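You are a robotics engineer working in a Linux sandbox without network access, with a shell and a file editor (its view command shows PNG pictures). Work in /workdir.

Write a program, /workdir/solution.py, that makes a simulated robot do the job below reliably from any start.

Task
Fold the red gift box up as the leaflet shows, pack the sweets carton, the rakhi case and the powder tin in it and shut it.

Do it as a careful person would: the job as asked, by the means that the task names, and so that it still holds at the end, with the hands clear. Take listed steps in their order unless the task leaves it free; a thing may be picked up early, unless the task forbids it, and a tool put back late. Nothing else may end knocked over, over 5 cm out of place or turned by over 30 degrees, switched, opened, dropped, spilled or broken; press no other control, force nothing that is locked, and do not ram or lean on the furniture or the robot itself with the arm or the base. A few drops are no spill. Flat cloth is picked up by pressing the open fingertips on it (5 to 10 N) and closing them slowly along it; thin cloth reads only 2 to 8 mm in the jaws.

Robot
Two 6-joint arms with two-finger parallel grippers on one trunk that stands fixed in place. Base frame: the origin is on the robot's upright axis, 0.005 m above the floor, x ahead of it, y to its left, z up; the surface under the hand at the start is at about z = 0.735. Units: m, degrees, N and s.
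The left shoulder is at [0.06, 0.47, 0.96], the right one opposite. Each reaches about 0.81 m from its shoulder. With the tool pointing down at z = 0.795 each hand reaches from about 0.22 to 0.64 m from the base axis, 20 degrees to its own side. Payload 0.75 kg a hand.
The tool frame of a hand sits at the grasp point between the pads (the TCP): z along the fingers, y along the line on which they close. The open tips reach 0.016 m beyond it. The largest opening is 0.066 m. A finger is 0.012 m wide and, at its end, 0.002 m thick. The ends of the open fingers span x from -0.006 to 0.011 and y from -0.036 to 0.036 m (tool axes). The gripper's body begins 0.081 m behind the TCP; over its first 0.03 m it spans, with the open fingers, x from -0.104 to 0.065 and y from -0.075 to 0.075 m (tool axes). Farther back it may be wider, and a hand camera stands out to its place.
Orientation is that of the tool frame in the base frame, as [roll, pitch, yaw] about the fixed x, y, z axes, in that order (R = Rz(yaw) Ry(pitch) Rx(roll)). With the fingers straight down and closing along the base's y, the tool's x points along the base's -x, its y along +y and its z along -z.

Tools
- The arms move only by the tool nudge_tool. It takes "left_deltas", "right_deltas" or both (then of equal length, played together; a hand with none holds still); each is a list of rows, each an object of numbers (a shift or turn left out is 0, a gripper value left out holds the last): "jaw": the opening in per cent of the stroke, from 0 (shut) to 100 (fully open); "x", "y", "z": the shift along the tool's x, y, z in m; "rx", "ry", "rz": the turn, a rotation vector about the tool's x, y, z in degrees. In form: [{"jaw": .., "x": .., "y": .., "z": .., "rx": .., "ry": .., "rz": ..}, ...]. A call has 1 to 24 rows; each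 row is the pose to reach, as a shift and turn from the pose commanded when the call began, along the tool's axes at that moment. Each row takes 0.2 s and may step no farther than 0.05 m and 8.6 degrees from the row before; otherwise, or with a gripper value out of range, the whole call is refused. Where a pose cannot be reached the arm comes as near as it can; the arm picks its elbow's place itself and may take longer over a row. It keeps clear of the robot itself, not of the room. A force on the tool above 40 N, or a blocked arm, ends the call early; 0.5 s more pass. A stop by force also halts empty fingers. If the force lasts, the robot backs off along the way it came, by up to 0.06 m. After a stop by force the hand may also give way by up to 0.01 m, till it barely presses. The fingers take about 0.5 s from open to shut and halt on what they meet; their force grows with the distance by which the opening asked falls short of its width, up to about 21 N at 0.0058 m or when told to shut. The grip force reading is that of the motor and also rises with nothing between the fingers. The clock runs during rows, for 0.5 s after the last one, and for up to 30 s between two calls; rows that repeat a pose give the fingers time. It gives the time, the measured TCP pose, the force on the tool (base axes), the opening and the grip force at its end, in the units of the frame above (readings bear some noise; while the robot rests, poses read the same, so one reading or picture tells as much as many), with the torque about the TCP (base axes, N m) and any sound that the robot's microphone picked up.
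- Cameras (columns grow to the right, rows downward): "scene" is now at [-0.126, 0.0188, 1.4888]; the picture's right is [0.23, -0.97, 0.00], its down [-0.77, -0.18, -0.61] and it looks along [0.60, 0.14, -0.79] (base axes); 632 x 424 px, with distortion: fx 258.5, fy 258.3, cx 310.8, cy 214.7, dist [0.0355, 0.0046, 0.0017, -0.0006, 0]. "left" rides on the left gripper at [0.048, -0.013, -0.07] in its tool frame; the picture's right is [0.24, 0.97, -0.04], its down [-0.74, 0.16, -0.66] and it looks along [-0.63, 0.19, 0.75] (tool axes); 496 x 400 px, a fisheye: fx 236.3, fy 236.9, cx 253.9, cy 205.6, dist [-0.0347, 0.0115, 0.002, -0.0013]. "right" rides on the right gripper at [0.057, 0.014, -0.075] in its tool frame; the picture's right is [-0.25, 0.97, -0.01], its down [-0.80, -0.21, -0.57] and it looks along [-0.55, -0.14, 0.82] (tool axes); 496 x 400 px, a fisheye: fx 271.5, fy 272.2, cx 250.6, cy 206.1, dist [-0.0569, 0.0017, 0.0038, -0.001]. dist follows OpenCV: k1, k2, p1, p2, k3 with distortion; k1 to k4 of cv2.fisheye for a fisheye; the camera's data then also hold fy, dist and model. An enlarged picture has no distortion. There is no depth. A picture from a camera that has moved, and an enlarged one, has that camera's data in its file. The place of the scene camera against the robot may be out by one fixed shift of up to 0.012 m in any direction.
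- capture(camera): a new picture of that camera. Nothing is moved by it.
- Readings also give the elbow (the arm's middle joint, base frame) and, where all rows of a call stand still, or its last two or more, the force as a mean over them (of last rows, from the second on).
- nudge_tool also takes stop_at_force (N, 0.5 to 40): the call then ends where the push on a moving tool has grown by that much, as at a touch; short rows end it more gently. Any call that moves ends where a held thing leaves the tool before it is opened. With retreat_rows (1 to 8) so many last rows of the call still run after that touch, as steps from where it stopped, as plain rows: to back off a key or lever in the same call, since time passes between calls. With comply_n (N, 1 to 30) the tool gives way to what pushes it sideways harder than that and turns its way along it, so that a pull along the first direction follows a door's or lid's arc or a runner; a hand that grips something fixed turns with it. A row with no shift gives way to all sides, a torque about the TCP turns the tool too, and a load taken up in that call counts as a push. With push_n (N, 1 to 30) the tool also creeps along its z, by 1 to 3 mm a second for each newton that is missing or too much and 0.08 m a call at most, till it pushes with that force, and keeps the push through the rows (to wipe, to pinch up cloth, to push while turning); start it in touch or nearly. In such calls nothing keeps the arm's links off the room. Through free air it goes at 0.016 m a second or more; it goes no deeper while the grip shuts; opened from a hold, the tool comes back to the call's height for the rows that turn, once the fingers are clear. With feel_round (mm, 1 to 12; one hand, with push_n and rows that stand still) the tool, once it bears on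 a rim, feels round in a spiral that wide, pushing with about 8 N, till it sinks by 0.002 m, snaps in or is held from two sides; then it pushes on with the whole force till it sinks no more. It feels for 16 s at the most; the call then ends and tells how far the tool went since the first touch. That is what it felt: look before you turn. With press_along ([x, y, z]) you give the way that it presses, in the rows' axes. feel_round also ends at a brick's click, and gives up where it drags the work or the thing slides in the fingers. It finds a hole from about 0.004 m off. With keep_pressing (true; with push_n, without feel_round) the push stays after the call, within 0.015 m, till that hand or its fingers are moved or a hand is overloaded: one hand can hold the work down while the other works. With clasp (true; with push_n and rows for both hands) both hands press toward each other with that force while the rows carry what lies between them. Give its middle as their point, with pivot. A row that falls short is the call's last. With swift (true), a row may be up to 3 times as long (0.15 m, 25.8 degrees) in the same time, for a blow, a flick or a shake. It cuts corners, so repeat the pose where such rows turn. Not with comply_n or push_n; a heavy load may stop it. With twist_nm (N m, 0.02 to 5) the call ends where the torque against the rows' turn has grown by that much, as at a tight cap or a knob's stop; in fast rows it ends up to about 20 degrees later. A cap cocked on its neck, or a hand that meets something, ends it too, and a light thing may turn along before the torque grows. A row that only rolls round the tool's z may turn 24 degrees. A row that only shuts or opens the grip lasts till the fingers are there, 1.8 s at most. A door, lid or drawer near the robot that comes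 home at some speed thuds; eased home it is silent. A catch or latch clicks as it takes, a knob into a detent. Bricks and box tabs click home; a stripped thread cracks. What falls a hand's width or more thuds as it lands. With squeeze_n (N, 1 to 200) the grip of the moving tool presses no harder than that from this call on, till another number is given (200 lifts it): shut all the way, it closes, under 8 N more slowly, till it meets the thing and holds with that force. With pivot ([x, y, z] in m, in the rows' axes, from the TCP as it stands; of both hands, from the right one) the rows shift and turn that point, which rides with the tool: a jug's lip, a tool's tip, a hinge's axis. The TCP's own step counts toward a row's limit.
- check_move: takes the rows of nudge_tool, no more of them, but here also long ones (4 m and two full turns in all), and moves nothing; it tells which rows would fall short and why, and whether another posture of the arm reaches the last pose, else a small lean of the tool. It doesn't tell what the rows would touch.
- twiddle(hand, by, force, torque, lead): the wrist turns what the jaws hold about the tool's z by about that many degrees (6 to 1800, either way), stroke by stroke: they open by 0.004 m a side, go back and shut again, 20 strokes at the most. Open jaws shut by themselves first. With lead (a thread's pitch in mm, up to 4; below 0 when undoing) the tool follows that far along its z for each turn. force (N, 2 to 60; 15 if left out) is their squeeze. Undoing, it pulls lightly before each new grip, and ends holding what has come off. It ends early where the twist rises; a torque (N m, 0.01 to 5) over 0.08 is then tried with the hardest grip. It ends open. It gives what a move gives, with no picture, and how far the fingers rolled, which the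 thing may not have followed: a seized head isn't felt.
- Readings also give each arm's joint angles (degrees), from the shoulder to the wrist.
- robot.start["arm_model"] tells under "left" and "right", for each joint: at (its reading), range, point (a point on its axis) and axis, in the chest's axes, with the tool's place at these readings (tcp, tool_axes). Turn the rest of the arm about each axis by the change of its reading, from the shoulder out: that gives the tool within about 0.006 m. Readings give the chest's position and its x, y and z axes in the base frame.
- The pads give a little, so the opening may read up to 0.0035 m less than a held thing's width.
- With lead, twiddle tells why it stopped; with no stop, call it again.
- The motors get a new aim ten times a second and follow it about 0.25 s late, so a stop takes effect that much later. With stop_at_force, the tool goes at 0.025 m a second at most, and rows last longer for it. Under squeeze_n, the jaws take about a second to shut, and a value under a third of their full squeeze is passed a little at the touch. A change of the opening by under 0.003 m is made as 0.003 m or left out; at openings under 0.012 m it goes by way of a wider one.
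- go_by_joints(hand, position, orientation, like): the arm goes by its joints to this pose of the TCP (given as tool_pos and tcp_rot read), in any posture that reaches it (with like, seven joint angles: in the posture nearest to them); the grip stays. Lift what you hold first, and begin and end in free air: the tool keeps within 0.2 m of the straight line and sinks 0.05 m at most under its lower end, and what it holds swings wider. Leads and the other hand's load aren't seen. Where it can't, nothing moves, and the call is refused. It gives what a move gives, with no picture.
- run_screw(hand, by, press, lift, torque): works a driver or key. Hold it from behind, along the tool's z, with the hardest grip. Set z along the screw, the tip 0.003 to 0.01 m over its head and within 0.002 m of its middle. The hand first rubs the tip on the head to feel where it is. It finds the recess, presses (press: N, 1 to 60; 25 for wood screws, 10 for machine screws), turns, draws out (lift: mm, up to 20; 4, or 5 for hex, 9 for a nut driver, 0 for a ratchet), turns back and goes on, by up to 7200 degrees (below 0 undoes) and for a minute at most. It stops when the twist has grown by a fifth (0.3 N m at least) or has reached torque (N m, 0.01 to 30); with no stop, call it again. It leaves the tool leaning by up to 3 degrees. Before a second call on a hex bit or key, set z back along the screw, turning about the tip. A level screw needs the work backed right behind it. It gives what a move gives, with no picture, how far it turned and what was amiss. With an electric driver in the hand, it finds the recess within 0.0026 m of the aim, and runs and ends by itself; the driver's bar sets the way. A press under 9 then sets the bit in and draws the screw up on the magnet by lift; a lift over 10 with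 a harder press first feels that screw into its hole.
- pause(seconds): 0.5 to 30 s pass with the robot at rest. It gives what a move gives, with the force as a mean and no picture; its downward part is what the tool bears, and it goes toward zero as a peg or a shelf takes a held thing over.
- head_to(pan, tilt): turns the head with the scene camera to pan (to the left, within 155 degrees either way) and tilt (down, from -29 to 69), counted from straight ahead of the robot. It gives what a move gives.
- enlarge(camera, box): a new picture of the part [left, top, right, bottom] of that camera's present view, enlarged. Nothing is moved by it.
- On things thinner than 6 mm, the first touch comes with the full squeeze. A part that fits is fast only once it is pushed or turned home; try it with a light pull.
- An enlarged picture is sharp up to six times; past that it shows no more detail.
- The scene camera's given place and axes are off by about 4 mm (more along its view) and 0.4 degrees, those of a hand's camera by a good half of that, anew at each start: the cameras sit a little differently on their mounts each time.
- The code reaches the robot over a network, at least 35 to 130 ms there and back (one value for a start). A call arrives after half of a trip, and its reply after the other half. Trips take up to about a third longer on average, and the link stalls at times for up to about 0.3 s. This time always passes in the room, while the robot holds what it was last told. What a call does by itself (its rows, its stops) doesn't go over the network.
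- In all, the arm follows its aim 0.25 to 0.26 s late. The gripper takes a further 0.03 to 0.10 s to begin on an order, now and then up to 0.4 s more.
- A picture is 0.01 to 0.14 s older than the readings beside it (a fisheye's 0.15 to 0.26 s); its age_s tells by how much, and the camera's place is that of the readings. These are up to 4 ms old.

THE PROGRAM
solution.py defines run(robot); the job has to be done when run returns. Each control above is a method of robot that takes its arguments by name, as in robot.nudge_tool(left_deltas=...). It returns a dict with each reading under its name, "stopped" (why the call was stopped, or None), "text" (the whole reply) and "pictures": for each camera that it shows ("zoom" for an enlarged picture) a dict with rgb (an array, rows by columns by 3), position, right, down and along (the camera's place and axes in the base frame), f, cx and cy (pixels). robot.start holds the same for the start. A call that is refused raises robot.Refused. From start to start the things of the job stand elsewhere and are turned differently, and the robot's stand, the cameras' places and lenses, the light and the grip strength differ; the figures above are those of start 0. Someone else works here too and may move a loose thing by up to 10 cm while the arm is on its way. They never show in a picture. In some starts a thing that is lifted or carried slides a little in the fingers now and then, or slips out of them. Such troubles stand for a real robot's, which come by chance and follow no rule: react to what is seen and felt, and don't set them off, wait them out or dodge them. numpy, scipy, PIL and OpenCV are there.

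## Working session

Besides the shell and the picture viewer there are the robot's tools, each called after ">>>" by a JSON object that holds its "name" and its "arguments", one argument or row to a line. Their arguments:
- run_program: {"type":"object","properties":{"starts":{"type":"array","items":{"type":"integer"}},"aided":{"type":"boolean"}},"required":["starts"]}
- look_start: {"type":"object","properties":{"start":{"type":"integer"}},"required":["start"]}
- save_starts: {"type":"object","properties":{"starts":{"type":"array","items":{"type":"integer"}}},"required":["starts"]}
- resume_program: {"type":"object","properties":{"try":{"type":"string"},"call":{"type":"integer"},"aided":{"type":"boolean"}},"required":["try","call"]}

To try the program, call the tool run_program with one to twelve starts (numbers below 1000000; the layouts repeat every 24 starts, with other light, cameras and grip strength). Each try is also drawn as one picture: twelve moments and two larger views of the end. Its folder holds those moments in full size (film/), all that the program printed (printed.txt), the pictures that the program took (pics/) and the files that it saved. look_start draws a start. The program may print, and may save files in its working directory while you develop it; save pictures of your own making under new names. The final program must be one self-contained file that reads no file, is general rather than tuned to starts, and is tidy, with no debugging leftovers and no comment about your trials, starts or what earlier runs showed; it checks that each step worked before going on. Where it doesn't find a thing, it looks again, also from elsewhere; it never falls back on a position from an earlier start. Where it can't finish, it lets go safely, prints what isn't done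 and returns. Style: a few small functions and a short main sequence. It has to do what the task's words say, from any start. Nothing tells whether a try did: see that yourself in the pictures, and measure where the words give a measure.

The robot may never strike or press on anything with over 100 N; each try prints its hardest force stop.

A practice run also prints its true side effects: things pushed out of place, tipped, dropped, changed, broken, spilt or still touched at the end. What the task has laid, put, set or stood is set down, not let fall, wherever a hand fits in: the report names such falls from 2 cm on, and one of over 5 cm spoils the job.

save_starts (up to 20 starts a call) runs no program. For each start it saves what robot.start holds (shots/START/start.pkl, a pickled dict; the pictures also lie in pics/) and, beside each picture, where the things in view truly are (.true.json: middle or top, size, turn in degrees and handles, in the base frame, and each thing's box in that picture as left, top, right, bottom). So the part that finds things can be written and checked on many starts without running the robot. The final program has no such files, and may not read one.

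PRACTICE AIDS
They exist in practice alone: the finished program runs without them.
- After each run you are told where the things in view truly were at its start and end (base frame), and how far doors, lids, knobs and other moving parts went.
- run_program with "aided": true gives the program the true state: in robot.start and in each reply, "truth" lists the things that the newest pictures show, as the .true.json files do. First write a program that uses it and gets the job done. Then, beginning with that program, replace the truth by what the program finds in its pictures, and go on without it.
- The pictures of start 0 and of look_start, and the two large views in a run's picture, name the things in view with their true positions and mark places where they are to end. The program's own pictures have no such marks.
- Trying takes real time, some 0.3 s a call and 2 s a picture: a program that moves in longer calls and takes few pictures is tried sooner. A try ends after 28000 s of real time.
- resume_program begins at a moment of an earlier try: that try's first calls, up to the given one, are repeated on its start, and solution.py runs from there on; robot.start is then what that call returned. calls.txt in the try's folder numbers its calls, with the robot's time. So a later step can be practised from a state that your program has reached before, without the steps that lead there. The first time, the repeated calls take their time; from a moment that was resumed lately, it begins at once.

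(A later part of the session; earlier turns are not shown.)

>>> {"name": "run_program", "arguments": {
  "starts": [16,17,18,19]
}}

```text
start 16: the program ran to its end; ended at 1059 s after 581 calls; force stops 0; side effects: none; picture: runs/085_start16/film.png
truly, at the start (base frame, m): red gift box middle [0.437, -0.258, 0.739], turned 162.0 degrees; sweets carton middle [0.446, 0.094, 0.757], turned 22.0 degrees; red gift box inside top [0.437, -0.259, 0.74], turned 162.0 degrees; rakhi case middle [0.429, 0.166, 0.756], turned 99.0 degrees; powder tin middle [0.395, 0.281, 0.756], turned 76.0 degrees; red gift box right front ear middle [0.358, -0.125, 0.739], turned to -0.0 degrees (shut 90.0, open 0.0); red gift box right side middle [0.326, -0.221, 0.739], turned to 0.0 degrees (shut 90.0, open 0.0); red gift box front wall middle [0.469, -0.162, 0.739], turned to -0.0 degrees (shut 90.0, open 0.0); red gift box wall top middle [0.478, -0.135, 0.739], turned to -0.0 degrees (shut 90.0, open 0.0); red gift box inner wall middle [0.487, -0.109, 0.739], turned to -0.0 degrees (shut 90.0, open 0.0); red gift box right back ear middle [0.295, -0.316, 0.739], turned to 0.0 degrees (shut 90.0, open 0.0); red gift box back wall middle [0.405, -0.353, 0.739], turned to -0.0 degrees (shut 90.0, open 0.0); red gift box left front ear middle [0.58, -0.198, 0.739], turned to -0.0 degrees (shut 90.0, open 0.0); red gift box left side middle [0.548, -0.295, 0.739], turned to -0.0 degrees (shut 90.0, open 0.0); small project board middle [0.423, 0.175, 0.742], turned -169.0 degrees; red gift box left back ear middle [0.516, -0.39, 0.739], turned to 0.0 degrees (shut 90.0, open 0.0)
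truly, at the end (base frame, m): red gift box middle [0.343, -0.271, 0.739], turned 175.0 degrees; sweets carton middle [0.339, -0.305, 0.75], turned 174.0 degrees; red gift box inside top [0.343, -0.272, 0.74], turned 175.0 degrees; rakhi case middle [0.315, -0.24, 0.749], turned 175.0 degrees; powder tin middle [0.381, -0.248, 0.749], turned -18.0 degrees; red gift box right back ear middle [0.274, -0.338, 0.765], turned to 89.5 degrees (shut 90.0, open 0.0); red gift box back wall middle [0.337, -0.346, 0.765], turned to 87.7 degrees (shut 90.0, open 0.0); red gift box left back ear middle [0.4, -0.349, 0.765], turned to 89.5 degrees (shut 90.0, open 0.0); red gift box lid middle [0.343, -0.277, 0.791], turned to 92.6 degrees (shut 90.0, open 0.0); red gift box right lid wing middle [0.255, -0.266, 0.77], turned to 88.8 degrees (shut 90.0, open 0.0); red gift box right side middle [0.252, -0.263, 0.765], turned to 89.3 degrees (shut 90.0, open 0.0); red gift box left lid wing middle [0.431, -0.281, 0.77], turned to 88.0 degrees (shut 90.0, open 0.0)
truly, parts that move: red gift box right front ear turns from 90 (shut) to 0 (open) degrees: -0 at the start, -11.9 to 141.9 on the way, 89.6 at the end; red gift box right side turns from 90 (shut) to 0 (open) degrees: 0 at the start, 0 to 143.5 on the way, 89.3 at the end; red gift box front wall turns from 90 (shut) to 0 (open) degrees: -0 at the start, -1.4 to 90.6 on the way, 89.5 at the end; red gift box wall top turns from 90 (shut) to 0 (open) degrees: -0 at the start, -4.3 to 91 on the way, 90.1 at the end; red gift box inner wall turns from 90 (shut) to 0 (open) degrees: -0 at the start, -0 to 126 on the way, 89.1 at the end; red gift box right back ear turns from 90 (shut) to 0 (open) degrees: 0 at the start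, -11.8 to 143.2 on the way, 89.5 at the end; red gift box back wall turns from 90 (shut) to 0 (open) degrees: -0 at the start, -2.2 to 87.7 on the way, 87.7 at the end; red gift box left front ear turns from 90 (shut) to 0 (open) degrees: -0 at the start, -10.4 to 142.4 on the way, 89.6 at the end
The box is folded, packed and shut.

start 17: the program ran to its end; ended at 1303 s after 723 calls; force stops 0; side effects: none; picture: runs/085_start17/film.png
truly, at the start (base frame, m): red gift box middle [0.356, -0.113, 0.746], turned -151.0 degrees; sweets carton middle [0.518, 0.183, 0.765], turned -120.0 degrees; red gift box inside top [0.357, -0.114, 0.747], turned -151.0 degrees; rakhi case middle [0.44, 0.209, 0.763], turned 22.0 degrees; powder tin middle [0.349, 0.232, 0.765], turned 177.0 degrees; small project board middle [0.431, 0.216, 0.75], turned -105.0 degrees; red gift box front wall middle [0.308, -0.024, 0.746], turned to -0.0 degrees (shut 90.0, open 0.0); red gift box wall top middle [0.294, 0.0, 0.746], turned to -0.0 degrees (shut 90.0, open 0.0); red gift box left side middle [0.459, -0.056, 0.746], turned to -0.0 degrees (shut 90.0, open 0.0); red gift box inner wall middle [0.281, 0.025, 0.746], turned to -0.0 degrees (shut 90.0, open 0.0); red gift box right side middle [0.254, -0.169, 0.746], turned to -0.0 degrees (shut 90.0, open 0.0); red gift box left front ear middle [0.41, 0.032, 0.746], turned to -0.0 degrees (shut 90.0, open 0.0); red gift box back wall middle [0.405, -0.201, 0.746], turned to -0.0 degrees (shut 90.0, open 0.0); red gift box right front ear middle [0.205, -0.08, 0.746], turned to -0.0 degrees (shut 90.0, open 0.0); red gift box left back ear middle [0.507, -0.144, 0.746], turned to 0.0 degrees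 (shut 90.0, open 0.0); red gift box right back ear middle [0.302, -0.256, 0.746], turned to 0.0 degrees (shut 90.0, open 0.0)
truly, at the end (base frame, m): red gift box middle [0.373, -0.25, 0.746], turned -177.0 degrees; sweets carton middle [0.371, -0.285, 0.757], turned -178.0 degrees; red gift box inside top [0.373, -0.251, 0.747], turned -177.0 degrees; rakhi case middle [0.339, -0.223, 0.755], turned 93.0 degrees; powder tin middle [0.407, -0.224, 0.757], turned 90.0 degrees; red gift box right back ear middle [0.313, -0.325, 0.772], turned to 89.5 degrees (shut 90.0, open 0.0); red gift box back wall middle [0.377, -0.325, 0.772], turned to 87.7 degrees (shut 90.0, open 0.0); red gift box left back ear middle [0.44, -0.319, 0.772], turned to 89.5 degrees (shut 90.0, open 0.0); red gift box right lid wing middle [0.285, -0.256, 0.777], turned to 88.6 degrees (shut 90.0, open 0.0); red gift box lid middle [0.373, -0.255, 0.797], turned to 93.2 degrees (shut 90.0, open 0.0); red gift box right side middle [0.282, -0.254, 0.772], turned to 89.5 degrees (shut 90.0, open 0.0)
truly, parts that move: red gift box front wall turns from 90 (shut) to 0 (open) degrees: -0 at the start, -2.8 to 90.6 on the way, 89.5 at the end; red gift box wall top turns from 90 (shut) to 0 (open) degrees: -0 at the start, -4.1 to 93.8 on the way, 92.4 at the end; red gift box left side turns from 90 (shut) to 0 (open) degrees: -0 at the start, -0 to 142.3 on the way, 89.5 at the end; red gift box inner wall turns from 90 (shut) to 0 (open) degrees: -0 at the start, -2.3 to 126.1 on the way, 86.8 at the end; red gift box right side turns from 90 (shut) to 0 (open) degrees: -0 at the start, -0 to 143.2 on the way, 89.5 at the end; red gift box left front ear turns from 90 (shut) to 0 (open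) degrees: -0 at the start, -9.5 to 142.6 on the way, 89.6 at the end; red gift box back wall turns from 90 (shut) to 0 (open) degrees: -0 at the start, -2.1 to 87.7 on the way, 87.7 at the end; red gift box right front ear turns from 90 (shut) to 0 (open) degrees: -0 at the start, -11.3 to 143 on the way, 89.6 at the end
The box is folded, packed and shut.

start 18: the program ran to its end; ended at 1174 s after 650 calls; force stops 0; side effects: none; picture: runs/085_start18/film.png
truly, at the start (base frame, m): red gift box middle [0.396, -0.073, 0.733], turned -175.0 degrees; sweets carton middle [0.359, 0.345, 0.751], turned -137.0 degrees; red gift box inside top [0.396, -0.074, 0.734], turned -175.0 degrees; rakhi case middle [0.398, 0.252, 0.75], turned -20.0 degrees; powder tin middle [0.45, 0.205, 0.751], turned 59.0 degrees; red gift box front wall middle [0.387, 0.027, 0.733], turned to 0.0 degrees (shut 90.0, open 0.0); red gift box wall top middle [0.385, 0.056, 0.733], turned to -0.1 degrees (shut 90.0, open 0.0); red gift box right front ear middle [0.271, 0.018, 0.733], turned to -0.0 degrees (shut 90.0, open 0.0); red gift box right side middle [0.28, -0.084, 0.733], turned to -0.0 degrees (shut 90.0, open 0.0); red gift box inner wall middle [0.382, 0.083, 0.733], turned to -0.0 degrees (shut 90.0, open 0.0); red gift box back wall middle [0.405, -0.173, 0.733], turned to 0.0 degrees (shut 90.0, open 0.0); red gift box left front ear middle [0.503, 0.039, 0.733], turned to -0.0 degrees (shut 90.0, open 0.0); red gift box left side middle [0.513, -0.062, 0.733], turned to 0.0 degrees (shut 90.0, open 0.0); red gift box right back ear middle [0.289, -0.183, 0.733], turned to 0.0 degrees (shut 90.0, open 0.0); red gift box left back ear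 middle [0.522, -0.162, 0.733], turned to 0.0 degrees (shut 90.0, open 0.0); small project board middle [0.411, 0.264, 0.737], turned 26.0 degrees
truly, at the end (base frame, m): red gift box middle [0.347, -0.248, 0.733], turned 177.0 degrees; sweets carton middle [0.344, -0.283, 0.744], turned 176.0 degrees; red gift box inside top [0.347, -0.25, 0.734], turned 177.0 degrees; rakhi case middle [0.317, -0.22, 0.742], turned 86.0 degrees; powder tin middle [0.385, -0.228, 0.743], turned -32.0 degrees; red gift box right back ear middle [0.279, -0.317, 0.759], turned to 89.5 degrees (shut 90.0, open 0.0); red gift box back wall middle [0.342, -0.324, 0.759], turned to 87.8 degrees (shut 90.0, open 0.0); red gift box left back ear middle [0.406, -0.325, 0.759], turned to 89.5 degrees (shut 90.0, open 0.0); red gift box lid middle [0.347, -0.254, 0.785], turned to 92.4 degrees (shut 90.0, open 0.0); red gift box right lid wing middle [0.259, -0.245, 0.765], turned to 89.2 degrees (shut 90.0, open 0.0)
truly, parts that move: red gift box front wall turns from 90 (shut) to 0 (open) degrees: 0 at the start, -4.6 to 90.6 on the way, 89.5 at the end; red gift box wall top turns from 90 (shut) to 0 (open) degrees: -0.1 at the start, -4.5 to 91 on the way, 89.6 at the end; red gift box right front ear turns from 90 (shut) to 0 (open) degrees: -0 at the start, -10.2 to 143.1 on the way, 89.6 at the end; red gift box right side turns from 90 (shut) to 0 (open) degrees: -0 at the start, -0 to 142.7 on the way, 89.3 at the end; red gift box inner wall turns from 90 (shut) to 0 (open) degrees: -0 at the start, -0 to 126.1 on the way, 89.6 at the end; red gift box back wall turns from 90 (shut) to 0 (open) degrees: 0 at the start, -2.2 to 87.8 on the way, 87.8 at the end; red gift box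 left front ear turns from 90 (shut) to 0 (open) degrees: -0 at the start, -10 to 142.1 on the way, 89.6 at the end; red gift box left side turns from 90 (shut) to 0 (open) degrees: 0 at the start, 0 to 142.6 on the way, 89.2 at the end
The box is folded, packed and shut.

start 19: the program ran to its end; ended at 1533 s after 807 calls; force stops 0; side effects: none; picture: runs/085_start19/film.png
truly, at the start (base frame, m): red gift box middle [0.348, -0.155, 0.739], turned 149.0 degrees; sweets carton middle [0.504, 0.157, 0.756], turned -102.0 degrees; red gift box inside top [0.348, -0.156, 0.74], turned 149.0 degrees; rakhi case middle [0.424, 0.15, 0.756], turned 0.0 degrees; powder tin middle [0.334, 0.166, 0.756], turned -145.0 degrees; red gift box front wall middle [0.401, -0.069, 0.739], turned to -0.0 degrees (shut 90.0, open 0.0); red gift box left side middle [0.448, -0.216, 0.739], turned to -0.0 degrees (shut 90.0, open 0.0); red gift box wall top middle [0.416, -0.045, 0.739], turned to -0.0 degrees (shut 90.0, open 0.0); red gift box left front ear middle [0.501, -0.129, 0.739], turned to -0.0 degrees (shut 90.0, open 0.0); red gift box inner wall middle [0.431, -0.021, 0.739], turned to -0.0 degrees (shut 90.0, open 0.0); red gift box back wall middle [0.296, -0.24, 0.739], turned to -0.0 degrees (shut 90.0, open 0.0); red gift box right side middle [0.249, -0.093, 0.739], turned to -0.0 degrees (shut 90.0, open 0.0); red gift box right front ear middle [0.302, -0.007, 0.739], turned to -0.0 degrees (shut 90.0, open 0.0); red gift box left back ear middle [0.396, -0.301, 0.739], turned to 0.0 degrees (shut 90.0, open 0.0); red gift box right back ear middle [0.197, -0.179, 0.739], turned to 0.0 degrees (shut 90.0, open 0.0); gift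 box leaflet middle [0.622, -0.299, 0.87], turned -105.0 degrees
truly, at the end (base frame, m): red gift box middle [0.315, -0.15, 0.739], turned -169.0 degrees; sweets carton middle [0.321, -0.184, 0.749], turned 11.0 degrees; red gift box inside top [0.315, -0.151, 0.74], turned -169.0 degrees; rakhi case middle [0.278, -0.128, 0.749], turned 101.0 degrees; powder tin middle [0.34, -0.114, 0.749], turned -45.0 degrees; red gift box lid flap middle [0.36, -0.389, 0.855], turned to 62.1 degrees (shut 90.0, open 0.0); red gift box right lid wing middle [0.261, -0.338, 0.818], turned to 89.4 degrees (shut 90.0, open 0.0); red gift box lid middle [0.348, -0.329, 0.799], turned to -0.3 degrees (shut 90.0, open 0.0); red gift box left lid wing middle [0.434, -0.306, 0.818], turned to 86.3 degrees (shut 90.0, open 0.0)
truly, parts that move: red gift box front wall turns from 90 (shut) to 0 (open) degrees: -0 at the start, -0.1 to 90.8 on the way, 89.5 at the end; red gift box left side turns from 90 (shut) to 0 (open) degrees: -0 at the start, -0 to 143.6 on the way, 89.2 at the end; red gift box wall top turns from 90 (shut) to 0 (open) degrees: -0 at the start, -0.1 to 93 on the way, 91.6 at the end; red gift box left front ear turns from 90 (shut) to 0 (open) degrees: -0 at the start, -12.1 to 142.8 on the way, 89.6 at the end; red gift box inner wall turns from 90 (shut) to 0 (open) degrees: -0 at the start, -3.5 to 125.1 on the way, 87.6 at the end; red gift box back wall turns from 90 (shut) to 0 (open) degrees: -0 at the start, -2.3 to 85.8 on the way, 29.4 at the end; red gift box right side turns from 90 (shut) to 0 (open) degrees: -0 at the start, -0 to 146.6 on the way, 89.4 at the end; red gift box right front ear turns from 90 (shut) to 0 (open) degrees: -0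 at the start, -14.3 to 141.7 on the way, 89.6 at the end
Stopped because the right arm fell short. Not done: shut the lid
```

```bash
cd /workdir && grep -n -i "short\|stop\|left the" runs/085_start19/calls.txt | cut -c1-330 | head -40; tail -3 runs/085_start19/calls.txt | cut -c1-300
```

```text
805 1530.9 s nudge_tool
806 1532.4 s nudge_tool
807 1533.2 s go_by_joints
```

View /workdir/runs/085_start19/film.png

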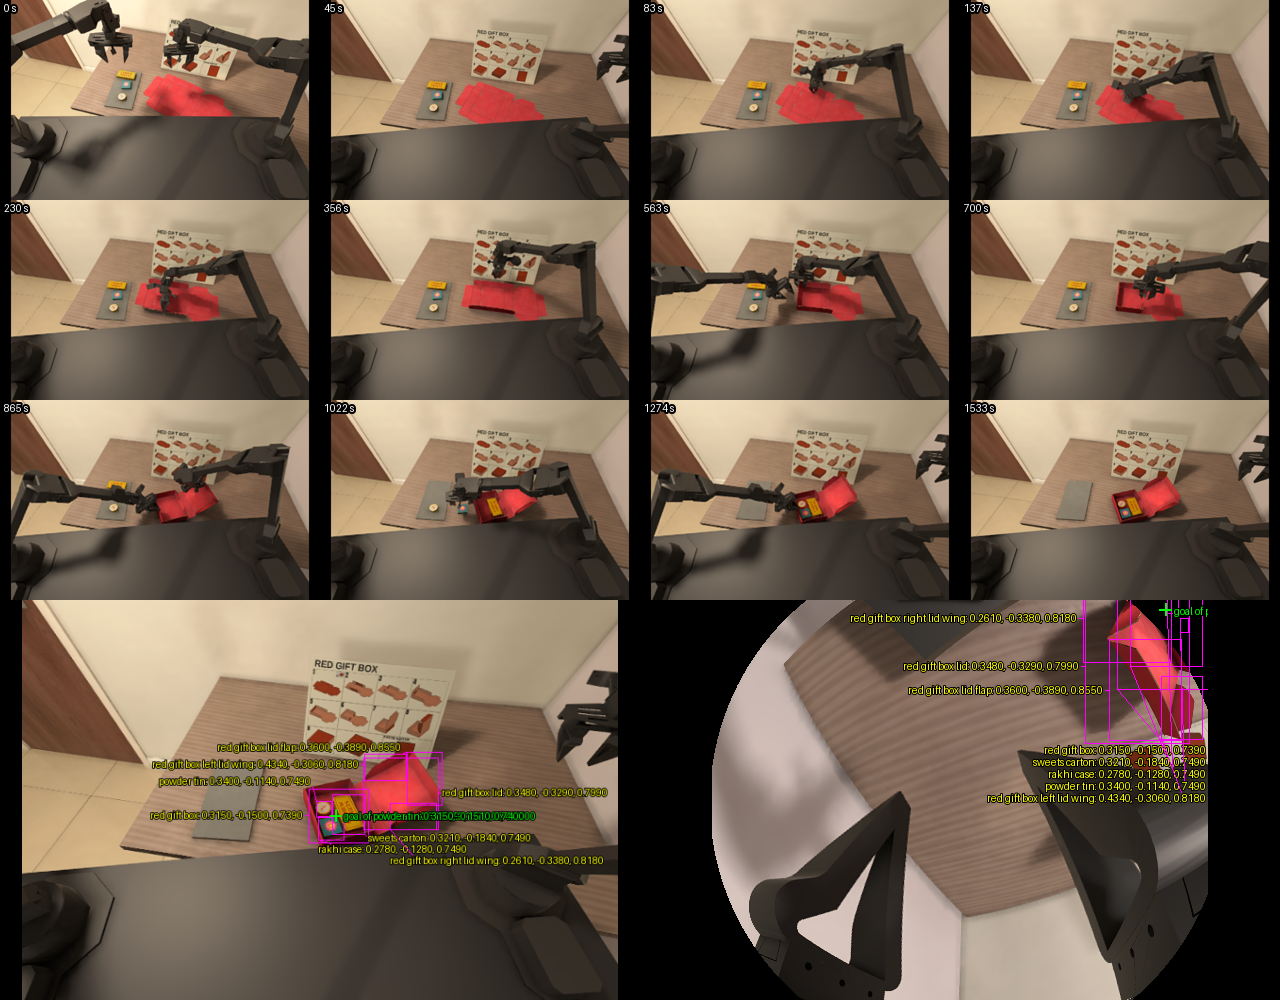

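```bash
cd /workdir && wc src/*.py && cat src/a_geom.py src/c_motion.py
```

```text
  227  1345  9424 src/a_geom.py
  274  1831 13501 src/b_vision.py
  107   810  5780 src/b_wares.py
  297  1754 15147 src/c_motion.py
   98   637  5024 src/d_survey.py
  161   980  7095 src/e_work.py
  365  2284 17917 src/f_fold.py
  176  1031  8200 src/g_pack.py
   49   266  2234 src/h_main.py
 1754 10938 84322 total
"""Fold the red gift box, pack three gifts in it and shut it.

Lengths are in millimetres and angles in degrees, except where the robot is called.
Box frame: origin on the table under the middle of the box's floor, y toward the front wall, z up.
A hand's pose is that of the point between its fingertips.
"""
from collections import namedtuple
from contextlib import suppress
from copy import deepcopy
from functools import partial
from itertools import product, zip_longest

import cv2
import numpy as np
from numpy.linalg import inv, norm
from scipy.optimize import minimize
from scipy.spatial.transform import Rotation

# ---------------------------------------------------------------- geometry

X, Y, Z = np.eye(3)
DOWN = np.diag([-1.0, 1.0, -1.0])


def rot(vector):
    return cv2.Rodrigues(np.radians(np.asarray(vector, float)))[0]


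def rotvec(R):
    return Rotation.from_matrix(R[:3, :3]).as_rotvec(degrees=True)


def pose(p=(0, 0, 0), R=np.eye(3)):
    T = np.eye(4)
    T[:3, :3], T[:3, 3] = R, p
    return T


def offset(six):
    return pose(six[:3], rot(six[3:]))


def about(point, vector):
    R = rot(vector)
    return pose(point - R @ point, R)


def apply(T, points):
    return np.asarray(points, float) @ T[:3, :3].T + T[:3, 3]


def unit(v):
    return v / (norm(v, axis=-1, keepdims=True) + 1e-12)


def blend(A, B, t):
    return pose(A[:3, 3] + t * (B - A)[:3, 3], A[:3, :3] @ rot(t * rotvec(A[:3, :3].T @ B[:3, :3])))


def wrap(angle, period=360):
    return (angle + period / 2) % period - period / 2


class Block:
    """A cuboid that stands on its frame's origin."""

    def __init__(self, frame, size):
        self.frame, self.size = frame, np.array(size, float)

    def footprint(self):
        return apply(self.frame, list(product((-0.5, 0.5), (-0.5, 0.5), [0])) * self.size)

    def distance(self, points, axes=3):
        """Signed distance from points; with two axes, that from its footprint."""
        gaps = (abs((points - self.frame[:3, 3]) @ self.frame[:3, :3] - Z * self.size / 2) - self.size / 2)[..., :axes]
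        return norm(np.maximum(gaps, 0), axis=-1) + np.minimum(gaps.max(-1), 0)

    def clearance(self, points):
        """How far some points keep from it, or how far they would shove it aside."""
        over = apply(inv(self.frame), points)[:, 2] > self.size[2] + 5
        return np.where(over, self.distance(points), self.distance(points, 2)).min()


# ---------------------------------------------------------------- the arms

HANDS = ("left", "right")
OTHER = {"left": "right", "right": "left"}
SHOULDER = {"left": np.array([60.0, 470, 960]), "right": np.array([60.0, -470, 960])}
UPPER_ARM, FOREARM, ELBOW_BEND = 305.9, 300.0, 11.23
WRIST_TO_TIP, TCP_TO_TIP = np.array([2.6, 0, 215.7]), np.array([2.6, 0, 16.0])


def nearer_hand(point):
    return min(HANDS, key=lambda hand: norm(point - SHOULDER[hand]))


def chain(hand, q):
    """Fingertip pose, elbow, wrist and joint axes at the joint angles q."""
    waist = rot(Z * q[0])
    elbow = SHOULDER[hand] + UPPER_ARM * waist @ rot(Y * (q[1] + ELBOW_BEND))[:, 2]
    forearm = waist @ rot(Y * (q[1] + q[2])) @ rot(Z * q[3])
    wrist = elbow + FOREARM * forearm[:, 2]
    R = forearm @ rot(Y * q[4]) @ rot(Z * q[5])
    axes = np.array([Z, waist[:, 1], waist[:, 1], forearm[:, 2], forearm[:, 1], R[:, 2]])
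    return pose(wrist + R @ WRIST_TO_TIP, R), elbow, wrist, axes


def joints(hand, T):
    """Joint angles for a fingertip pose, elbow up and wrist bent down; the arm stretches toward one too far off."""
    d = T[:3, 3] - T[:3, :3] @ WRIST_TO_TIP - SHOULDER[hand]
    reach = min(norm(d), UPPER_ARM + FOREARM - 0.01)
    waist, slope = np.degrees([np.arctan2(d[1], d[0]), np.arccos(d[2] / norm(d))])
    upper, fore = (np.degrees(np.arccos((a * a + reach * reach - b * b) / (2 * a * reach)))
                   for a, b in ((UPPER_ARM, FOREARM), (FOREARM, UPPER_ARM)))
    M = (rot(Z * waist) @ rot(Y * (slope + fore))).T @ T[:3, :3]
    wrist = np.degrees([np.arctan2(M[1, 2], M[0, 2]), np.arccos(min(M[2, 2], 1)), np.arctan2(M[2, 1], -M[2, 0])])
    return np.array([waist, slope - upper - ELBOW_BEND, upper + fore + ELBOW_BEND, *wrist])


def sag_and_friction(hand, q, push=(0, 0, 0)):
    """How far each joint gives under the arm's weight and the fingertips' push, and how far it trails its command."""
    T, elbow, wrist, axes = chain(hand, q)
    gripper = 0.1 * T[:3, 2] + 0.007 * T[:3, 0]
    forearm = gripper + 1.75e-3 * (wrist - elbow)
    arm = forearm + 3.04e-3 * (elbow - SHOULDER[hand])
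    load = (np.cross(Z, [arm, arm, forearm, gripper, gripper, gripper]) * axes).sum(1)
    torque = np.cross(axes, T[:3, 3] - np.array([SHOULDER[hand]] * 2 + [elbow] + [wrist] * 3)) @ push / 1000
    sag = load * [0, 1.02, 0.98, 4.18, 1.58, 0] - torque * [0.25, 0.19, 0.2, 0.45, 0.45, 1.0]
    return sag, [0.12, 0.19, 0.42, 0.12, 0.17, 0.13] + abs(sag) * [0, 0.59, 0, 0.39, 0, 0]


def hand_balls():
    """Balls (x, y, z, radius, side of the jaw) that fill a shut hand, in the axes of its fingertips."""
    finger = [(0, 0.7 * r, -2.7 * r, r) for r in (2, 3, 4.5)]
    finger += [(s * x, y, z, r) for s in (-1, 1) for x, y, z, r in
               ((4, 1, -3, 1.7), (5, 2, -8, 2.7), (6, 4, -15, 4), (7, 6, -23, 5.5), (9, 8.5, -33, 7.5),
                (11, 12, -46, 10), (16, 14.5, -61, 12), (16, 16, -77, 13))]
    balls = [(x, side * y, z, r, side) for side in (-1, 1) for x, y, z, r in finger]
    balls += [(0, y, -108, 26, 0) for y in (-58, -30, 0, 30, 58)]
    balls += [(0, 0, z, 38, 0) for z in (-145, -180, -215)]
    return np.array(balls + [(50, 0, -95, 25, 0), (-85, 0, -137, 34, 0), (-50, 0, -143, 22, 0)], float)


HAND_BALLS = hand_balls()


def arm_balls(hand, q, opening):
    """Centres and radii of balls that fill an arm."""
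    T, elbow, wrist, _ = chain(hand, q)
    links = np.r_[np.linspace(wrist, elbow, 9)[1:], np.linspace(elbow, SHOULDER[hand], 7)[1:], [SHOULDER[hand] - 90 * Z]]
    return (np.r_[apply(T, HAND_BALLS[:, :3] + HAND_BALLS[:, 4:] * Y * opening / 2), links],
            np.r_[HAND_BALLS[:, 3], [36] * 5, [55] * 3, [45] * 6, 100])


# ---------------------------------------------------------------- the box

CARD = 1.5


def box_panels():
    """name: (parent, outline in the flat blank); an outline's first edge is the crease to its parent."""
    def strip(y0, y1, w0, w1):
        return [(-w0, y0), (w0, y0), (w1, y1), (-w1, y1)]

    panels = {"floor": (None, strip(-74.5, 74.5, 91, 91)),
              "front": ("floor", strip(74.5, 126.5, 91, 91)),
              "rim": ("front", strip(126.5, 131.4, 88.6, 88.6)),
              "inner": ("rim", strip(131.4, 182.3, 88.6, 85.9)),
              "back": ("floor", strip(-74.5, -126.5, 91, 91)),
              "lid": ("back", strip(-126.5, -269, 87.3, 87.3)),
              "flap": ("lid", strip(-269, -313.3, 83.2, 71.5))}
    for side, s in (("far", 1), ("near", -1)):
        for name, parent, outline in (
                ("side", "floor", [(91, -72.3), (91, 72.3), (142.9, 72.3), (142.9, -72.3)]),
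                ("front ear", side + " side", [(92.5, 72.3), (141.5, 72.3), (141.5, 112), (131.4, 132.2), (92.5, 132.2)]),
                ("back ear", side + " side", [(92.5, -72.3), (141.5, -72.3), (141.5, -109.2), (131.6, -129.1), (92.5, -129.1)]),
                ("wing", "lid", [(87.3, -264), (87.3, -129.5), (97, -133), (106.4, -139.4), (120.6, -157.5), (132.4, -181),
                                 (132.4, -246.5)])):
            panels[f"{side} {name}"] = (parent, [(s * x, y) for x, y in outline])
    return {name: (parent, anticlockwise(np.c_[outline, [CARD / 2] * len(outline)]))
            for name, (parent, outline) in panels.items()}


def anticlockwise(corners):
    turning = np.cross(corners[1] - corners[0], corners[2] - corners[1])[2]
    return corners if turning > 0 else np.roll(corners[::-1], 2, axis=0)


PANELS = box_panels()
CREASES = list(PANELS)[1:]


def panel_frames(box, angles):
    """For each panel, the motion that takes it from the flat blank to its place."""
    frames = {"floor": box}
    for name in CREASES:
        parent, corners = PANELS[name]
        frames[name] = frames[parent] @ about(corners[0], unit(corners[1] - corners[0]) * angles.get(name, 0))
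    return frames


def edge_points(step=4.0):
    """Points along all panels' edges: place, direction and number of the panel."""
    rows = [(*(a + unit(b - a) * t), *unit(b - a), k)
            for k, (_, corners) in enumerate(PANELS.values())
            for a, b in zip(corners, np.roll(corners, -1, axis=0)) for t in np.arange(3, norm(b - a) - 2, step)]
    rows = np.array(rows)
    return rows[:, :3], rows[:, 3:6], rows[:, 6].astype(int)


EDGE_AT, EDGE_ALONG, EDGE_PANEL = edge_points()


def cast(frames, origin, rays):
    """Distance to the first panel along each ray and that panel's number (-1 for none)."""
    depth, hit = np.full(len(rays), np.inf), np.full(len(rays), -1)
    for k, (name, (_, corners)) in enumerate(PANELS.items()):
        back = inv(frames[name])
        o, d = apply(back, origin), rays @ back[:3, :3].T
        t = (CARD / 2 - o[2]) / (d[:, 2] + 1e-12)
        inward = np.cross(Z, unit(np.roll(corners, -1, axis=0) - corners))
        inside = ((o + t[:, None] * d) @ inward.T > (corners * inward).sum(1) - 0.8).all(1)
        first = inside & (t > 0) & (t < depth)
        depth[first], hit[first] = t[first], k
    return depth, hit


# ---------------------------------------------------------------- moving

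class Failed(Exception):
    """A step did not work."""


def require(condition, complaint):
    if not condition:
        raise Failed(complaint)


DECK = Block(pose([DECK_EDGE - 500, 0, 0]), [1000, 3000, DECK_TOP])
PLENTY = 25
ASTRAY = 13
FLIPS = np.eye(4), pose(R=rot(180 * Z))


def attitude(azimuth, lean, roll=0):
    """Fingers pointing down, leaning so that they point toward an azimuth, rolled about their length."""
    return rot(Z * azimuth) @ rot(-Y * lean) @ rot(Z * roll) @ DOWN


def lean_of(T):
    return np.degrees(np.arccos(np.clip(-T[2, 2], -1, 1)))


def raised(T, height):
    return pose(Z * height) @ T


def bearing(v):
    return np.degrees(np.arctan2(v[1], v[0]))


def shortfall(margins):
    return (np.maximum(PLENTY - np.asarray(margins), 0) ** 3).sum()


PARK = {"left": pose([250, 560, 1020], attitude(20, 0)), "right": pose([250, -600, 1020], attitude(-20, 0))}


class Rig:
    """The robot, with its arms' sag, friction and calibration errors made up for, and what it knows of the table."""

    def __init__(self, robot):
        self.robot, self.reply, self.belief = robot, robot.start, Belief()
        self.wide, self.table, self.blocks, self.heard, self.retrying = None, None, {}, "", False
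        self.command, self.sure, self.aim, self.heading, self.push, self.bias = {}, {}, {}, {}, {}, {}
        for hand in HANDS:
            self.restart(hand, self.reading(hand))

    def restart(self, hand, command):
        self.command[hand], self.sure[hand], self.aim[hand] = command, True, self.q(hand)
        self.heading[hand], self.push[hand], self.bias[hand] = np.zeros(6), np.zeros(3), np.zeros(6)

    def lose_track(self, hand, push=(0, 0, 0)):
        """The robot has changed an arm's command: estimate it from where the arm is."""
        self.restart(hand, self.command_for(hand, self.q(hand), push, 0))
        self.sure[hand] = False

    def reading(self, hand):
        R = Rotation.from_euler("xyz", self.reply[hand + "_tcp_rot"], degrees=True).as_matrix()
        return pose(1000 * np.array(self.reply[hand + "_tool_pos"]), R) @ pose(TCP_TO_TIP)

    def q(self, hand):
        return joints(hand, self.reading(hand))

    def tip(self, hand):
        return true_tip(self.belief.x, hand, self.q(hand))

    def aimed(self, hand):
        return true_tip(self.belief.x, hand, self.aim[hand])

    def lag(self, hand):
        return norm((self.tip(hand) - self.aimed(hand))[:3, 3])

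    def opening(self, hand):
        return 1000 * self.reply[hand + "_grip_width"]

    def solve(self, hand, T):
        return joints(hand, inv(arm_base(self.belief.x, hand)) @ T) - self.belief.x[ERRORS[hand]][12:]

    def view(self, camera, window=None):
        reply = self.robot.enlarge(camera=camera, box=window) if window else self.robot.capture(camera=camera)
        picture = reply["pictures"]["zoom" if window else camera]
        return View(camera, picture, {h: self.q(h) for h in HANDS}, {h: self.opening(h) for h in HANDS})

    def close_up(self, point, half):
        """An enlarged picture from the head around a point."""
        u, v = self.wide.pixels(apply(inv(camera_pose(self.belief.x, self.wide)), point))
        height, width = self.wide.rgb.shape[:2]
        u, v = int(np.clip(u, 1.5 * half, width - 1.5 * half)), int(np.clip(v, half, height - half))
        return self.view("scene", [u - 3 * half // 2, v - half, u + 3 * half // 2, v + half])

    def overview(self):
        return self.close_up(apply(self.belief.box, (0, -55, 25)), 64)

    def look(self, *hands, doubts=(), shift=4):
        """Update the belief from the head and some hands, searching for the box if need be; returns how far it has moved."""
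        belief, before = self.belief, self.belief.box
        views = [self.overview()] + [self.view(hand) for hand in hands]
        belief.loosen(shift, shift / 2, hands)
        if belief.update(views, doubts) <= SEEN:
            believed, belief.x = belief.x, locate(belief.x, self.view("scene"), range(-45, 46, 3), 160)
            belief.loosen(10, 4)
            if belief.update([self.overview()] + views[1:], doubts, FOUND) <= FOUND:
                belief.x = believed
                raise Failed("the box doesn't look as it should")
        return norm(apply(belief.box, PANELS["floor"][1]) - apply(before, PANELS["floor"][1]), axis=1).max()

    def other_arm(self, hand, poses=()):
        """Balls that fill the arm which is not this hand's, where it is and at some poses to come."""
        other = OTHER[hand]
        balls = [arm_balls(other, joints(other, T), self.opening(other)) for T in [self.aimed(other), *poses]]
        return [np.concatenate(part) for part in zip(*balls)]

    def margins(self, hand, T, opening=66, other=None, force=0):
        """The margins that a pose leaves to the joints' ends, the table, the deck, the arm's foot, the things and the other arm.

        The command that presses down with a force has to clear the deck as well."""
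        q = joints(hand, T)
        (centres, foot), (radii, foot_radius) = ((part[:-7], part[-1]) for part in arm_balls(hand, q, opening))
        bulky = radii > 20
        margins = [(q[2] - 32) * 1.5, (68 - q[1]) * 5, (170 - q[2]) * 3, min(q[4] - 14, 122 - q[4]) * 2, 166 - abs(q[[3, 5]]).max(),
                   3 * (605 - norm(apply(T, -WRIST_TO_TIP) - SHOULDER[hand])), (centres[:, 2] - radii)[bulky].min() - self.belief.x[2] - 5,
                   (DECK.distance(centres) - radii).min(), (norm(centres - foot, axis=1) - radii).min() - foot_radius + 5]
        margins += [(block.distance(centres[bulky]) - radii[bulky]).min() for block in self.blocks.values()]
        if force:
            strained = arm_balls(hand, q - 1.6 * sag_and_friction(hand, q, -force * Z)[0], opening)[0][:-7]
            margins.append((DECK.distance(strained) - radii).min() + 3)
        if other:
            margins.append((norm(centres[:, None] - other[0], axis=2) - radii[:, None] - other[1]).min() - 8)
        return margins

    def cramp(self, hand, poses, *conditions):
        return shortfall(np.min([self.margins(hand, T, *conditions) for T in poses], axis=0))

    def on_table(self, points):
        """How far points lie, at the least, inside the ground that is known to be table."""
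        return min(cv2.pointPolygonTest(self.table, (float(x), float(y)), True) for x, y, _ in points)

    def wait(self, seconds):
        self.reply = self.robot.pause(seconds=seconds)

    def command_for(self, hand, q, push, heading):
        """The pose to command so that the joints, coming with a heading, rest at q while the fingertips push."""
        sag, friction = sag_and_friction(hand, q, push)
        return chain(hand, q - sag + friction * heading + self.bias[hand])[0]

    def stages(self, hand, path, step, jaws):
        """A path, with an opening at each pose, cut into short steps; the hand stays the way round that it is."""
        stages = [(self.aimed(hand), self.opening(hand))]
        for T, jaw in zip(path, jaws):
            start, opening = stages[-1]
            T = max((T @ flip for flip in FLIPS), key=lambda P: np.vdot(start[:3, :3], P[:3, :3]))
            n = max(norm((T - start)[:3, 3]) / step, norm(rotvec(inv(start) @ T)) / min(7, 1.2 * step),
                    abs(self.solve(hand, T) - self.solve(hand, start)).max() / 10)
            stages += [(blend(start, T, t), opening + t * (jaw - opening)) for t in np.linspace(0, 1, int(n - 1e-6) + 2)[1:]]
        return stages[1:]

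    def rows(self, hand, path, step, jaw=None, push=(0, 0, 0)):
        """The commands that take the fingertips along a path and then push with a force.

        jaw is the opening to take at once, or a list of openings to pass through, one for each pose."""
        stages = [(T, opening if np.ndim(jaw) else jaw, self.push[hand] if norm(push) else push)
                  for T, opening in self.stages(hand, path, step, jaw if np.ndim(jaw) else [0] * len(path))]
        commands = [(self.command[hand], None)]
        for T, opening, force in stages + [(*stages[-1][:2], push)] * (not np.allclose(stages[-1][2], push)):
            before, q = (self.aim[hand], self.push[hand]), self.solve(hand, T)
            strain = sag_and_friction(hand, q, before[1])[0] - sag_and_friction(hand, q, force)[0]
            heading = np.clip(self.heading[hand] + (q - before[0] + strain) / 0.06, -1, 1)
            if step < 10 and norm((self.command_for(hand, *before, heading) - commands[-1][0])[:3, 3]) > 4:
                commands.append((self.command_for(hand, *before, heading), None))
            commands.append((self.command_for(hand, q, force, heading), opening))
            self.aim[hand], self.push[hand], self.heading[hand] = q, np.array(force, float), heading
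        rows = []
        for (A, _), (B, opening) in zip(commands, commands[1:]):
            n = int(max(norm((B - A)[:3, 3]) / 46, norm(rotvec(inv(A) @ B)) / 8.3)) + 1
            rows += [(blend(A, B, (i + 1) / n), opening) for i in range(n)]
        return rows

    def send(self, hand, rows, **options):
        while rows:
            shifts = [inv(self.command[hand] @ pose(-TCP_TO_TIP)) @ T @ pose(-TCP_TO_TIP) for T, _ in rows[:24]]
            n = np.argmax([norm(rotvec(D)) > 100 for D in shifts] + [True])
            self.reply = self.robot.nudge_tool(**{hand + "_deltas": [delta(D, jaw) for D, (_, jaw) in zip(shifts[:n], rows)]}, **options)
            self.command[hand], rows = rows[n - 1][0], rows[n:]
            self.heard += "".join(line for line in self.reply["text"].splitlines() if "heard" in line)
            stopped, short = self.reply["stopped"], "out of reach" in self.reply["text"]
            if stopped:
                for halted in HANDS:
                    self.lose_track(halted)
                raise Failed(stopped)
            if short and not np.allclose(shifts, np.eye(4)):
                self.lose_track(hand, self.push[hand])
                raise Failed(f"the {hand} arm fell short")
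            if short:  # a strained wrist gives way as the jaws open
                relaxed = self.command_for(hand, self.q(hand), np.zeros(3), 0)
                self.command[hand], self.sure[hand] = pose(self.command[hand][:3, 3], relaxed[:3, :3]), False

    def move(self, hand, *path, step=25.0, jaw=None, squeeze=25, push=(0, 0, 0), rest=0):
        rows = self.rows(hand, path, step, jaw, push)
        self.send(hand, rows + rows[-1:] * rest, **({} if jaw is None else {"squeeze_n": squeeze}))

    def grip(self, hand, opening, squeeze=25):
        """Open or shut the jaws where they are; returns the opening."""
        self.send(hand, [(self.command[hand], opening)] * 3, squeeze_n=squeeze)
        return self.opening(hand)

    def clear_height(self):
        """Above this height the fingertips pass over the box and the gifts."""
        return max(edges_in_space(self.belief.x)[0][:, 2].max() + 35, self.belief.x[2] + 75)

    def eased(self, hand, T):
        """A pose in free air, shifted and turned about the fingertips as far as the joints and the tall things need."""
        for _ in range(4):
            out = apply(T, -WRIST_TO_TIP) - SHOULDER[hand]
            T = pose(unit(out * [1, 1, 0]) * min(0, 590 - norm(out))) @ T
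            q = joints(hand, T)
            T[:3, :3] = chain(hand, np.r_[q[:3], np.clip(q[3:], (-165, 16, -165), (165, 120, 165))])[0][:3, :3]
            for block in [DECK] + [block for block in self.blocks.values() if block.size[2] > 100]:
                gaps = (block.distance(apply(T, HAND_BALLS[:, :3]) + np.eye(4, 3)[:, None]) - HAND_BALLS[:, 3]).min(1)
                T[:3, 3] += (gaps[:3] - gaps[3]) * max(0, 5 - gaps[3])
        return T

    def across(self, hand, start, end, step=1000):
        """Poses along a straight line, turning the way that the joints allow."""
        first, last = (joints(hand, self.eased(hand, T)) for T in (start, end))
        n = int(max(abs(last - first).max() / 30, norm((end - start)[:3, 3]) / step))
        return [self.eased(hand, pose((start + t * (end - start))[:3, 3], chain(hand, first + t * (last - first))[0][:3, :3]))
                for t in np.linspace(0, 1, n + 2)]

    def travel(self, hand, T, **options):
        """Go up, across and down to a pose; by way of the parking place if the commanded pose is in doubt."""
        if not self.sure[hand] and T is not PARK[hand]:
            self.park(hand)
        start, end = (raised(P, max(0, self.clear_height() - P[2, 3])) for P in (self.aimed(hand), T))
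        self.move(hand, *self.across(hand, start, end), T, step=40, **options)

    def settle(self, hand, within=0.7):
        """In free air, correct the command until the fingertips are where they should be."""
        goal = self.aimed(hand)
        require(self.lag(hand) < ASTRAY, f"the {hand} hand isn't where it was sent")
        for _ in range(3):
            if self.lag(hand) < within:
                break
            friction = sag_and_friction(hand, self.q(hand))[1]
            lead = self.aim[hand] - self.q(hand) + friction * self.heading[hand]
            self.heading[hand] = np.clip(lead / friction, -1, 1)
            self.bias[hand] += lead - friction * self.heading[hand]
            self.aim[hand] = self.q(hand)
            self.move(hand, goal, step=9)

    def withdraw(self, hand, distance=50):
        self.move(hand, self.eased(hand, self.aimed(hand) @ pose(-distance * Z)), rest=1)

    def parked(self, hand):
        return norm((self.aimed(hand) - PARK[hand])[:3, 3]) < 60

    def park(self, hand):
        if not self.parked(hand):
            self.travel(hand, PARK[hand])
        if not self.sure[hand]:
            self.home(hand)

    def home(self, hand):
        """Go by the joints to the parking place, which also makes the commanded pose known."""
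        T = PARK[hand]
        self.reply = self.robot.go_by_joints(hand=hand, position=(apply(T, -TCP_TO_TIP) / 1000).tolist(),
                                             orientation=Rotation.from_matrix(T[:3, :3]).as_euler("xyz", degrees=True).tolist(),
                                             like=np.insert(joints(hand, T), 2, 0).tolist())
        self.restart(hand, T)


def delta(D, jaw):
    row = dict(zip(("x", "y", "z", "rx", "ry", "rz"), map(float, [*D[:3, 3] / 1000, *rotvec(D)])))
    return row if jaw is None else row | {"jaw": float(np.clip(jaw / 0.66, 0, 100))}


def let_go(rig):
    """Open the jaws a little, draw both hands back and park them."""
    for hand in HANDS:
        with suppress(Failed, rig.robot.Refused):
            if not rig.parked(hand) and rig.opening(hand) > 0.4:
                rig.grip(hand, rig.opening(hand) + 16)
    for hand in HANDS[::-1]:
        for _ in range(5):
            with suppress(Failed, rig.robot.Refused):
                if not rig.parked(hand):
                    rig.withdraw(hand, 40)
                    lag = rig.lag(hand)
                    rig.lose_track(hand)
                    require(lag < ASTRAY, "the hand is still held up")
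                rig.park(hand)
                break
```

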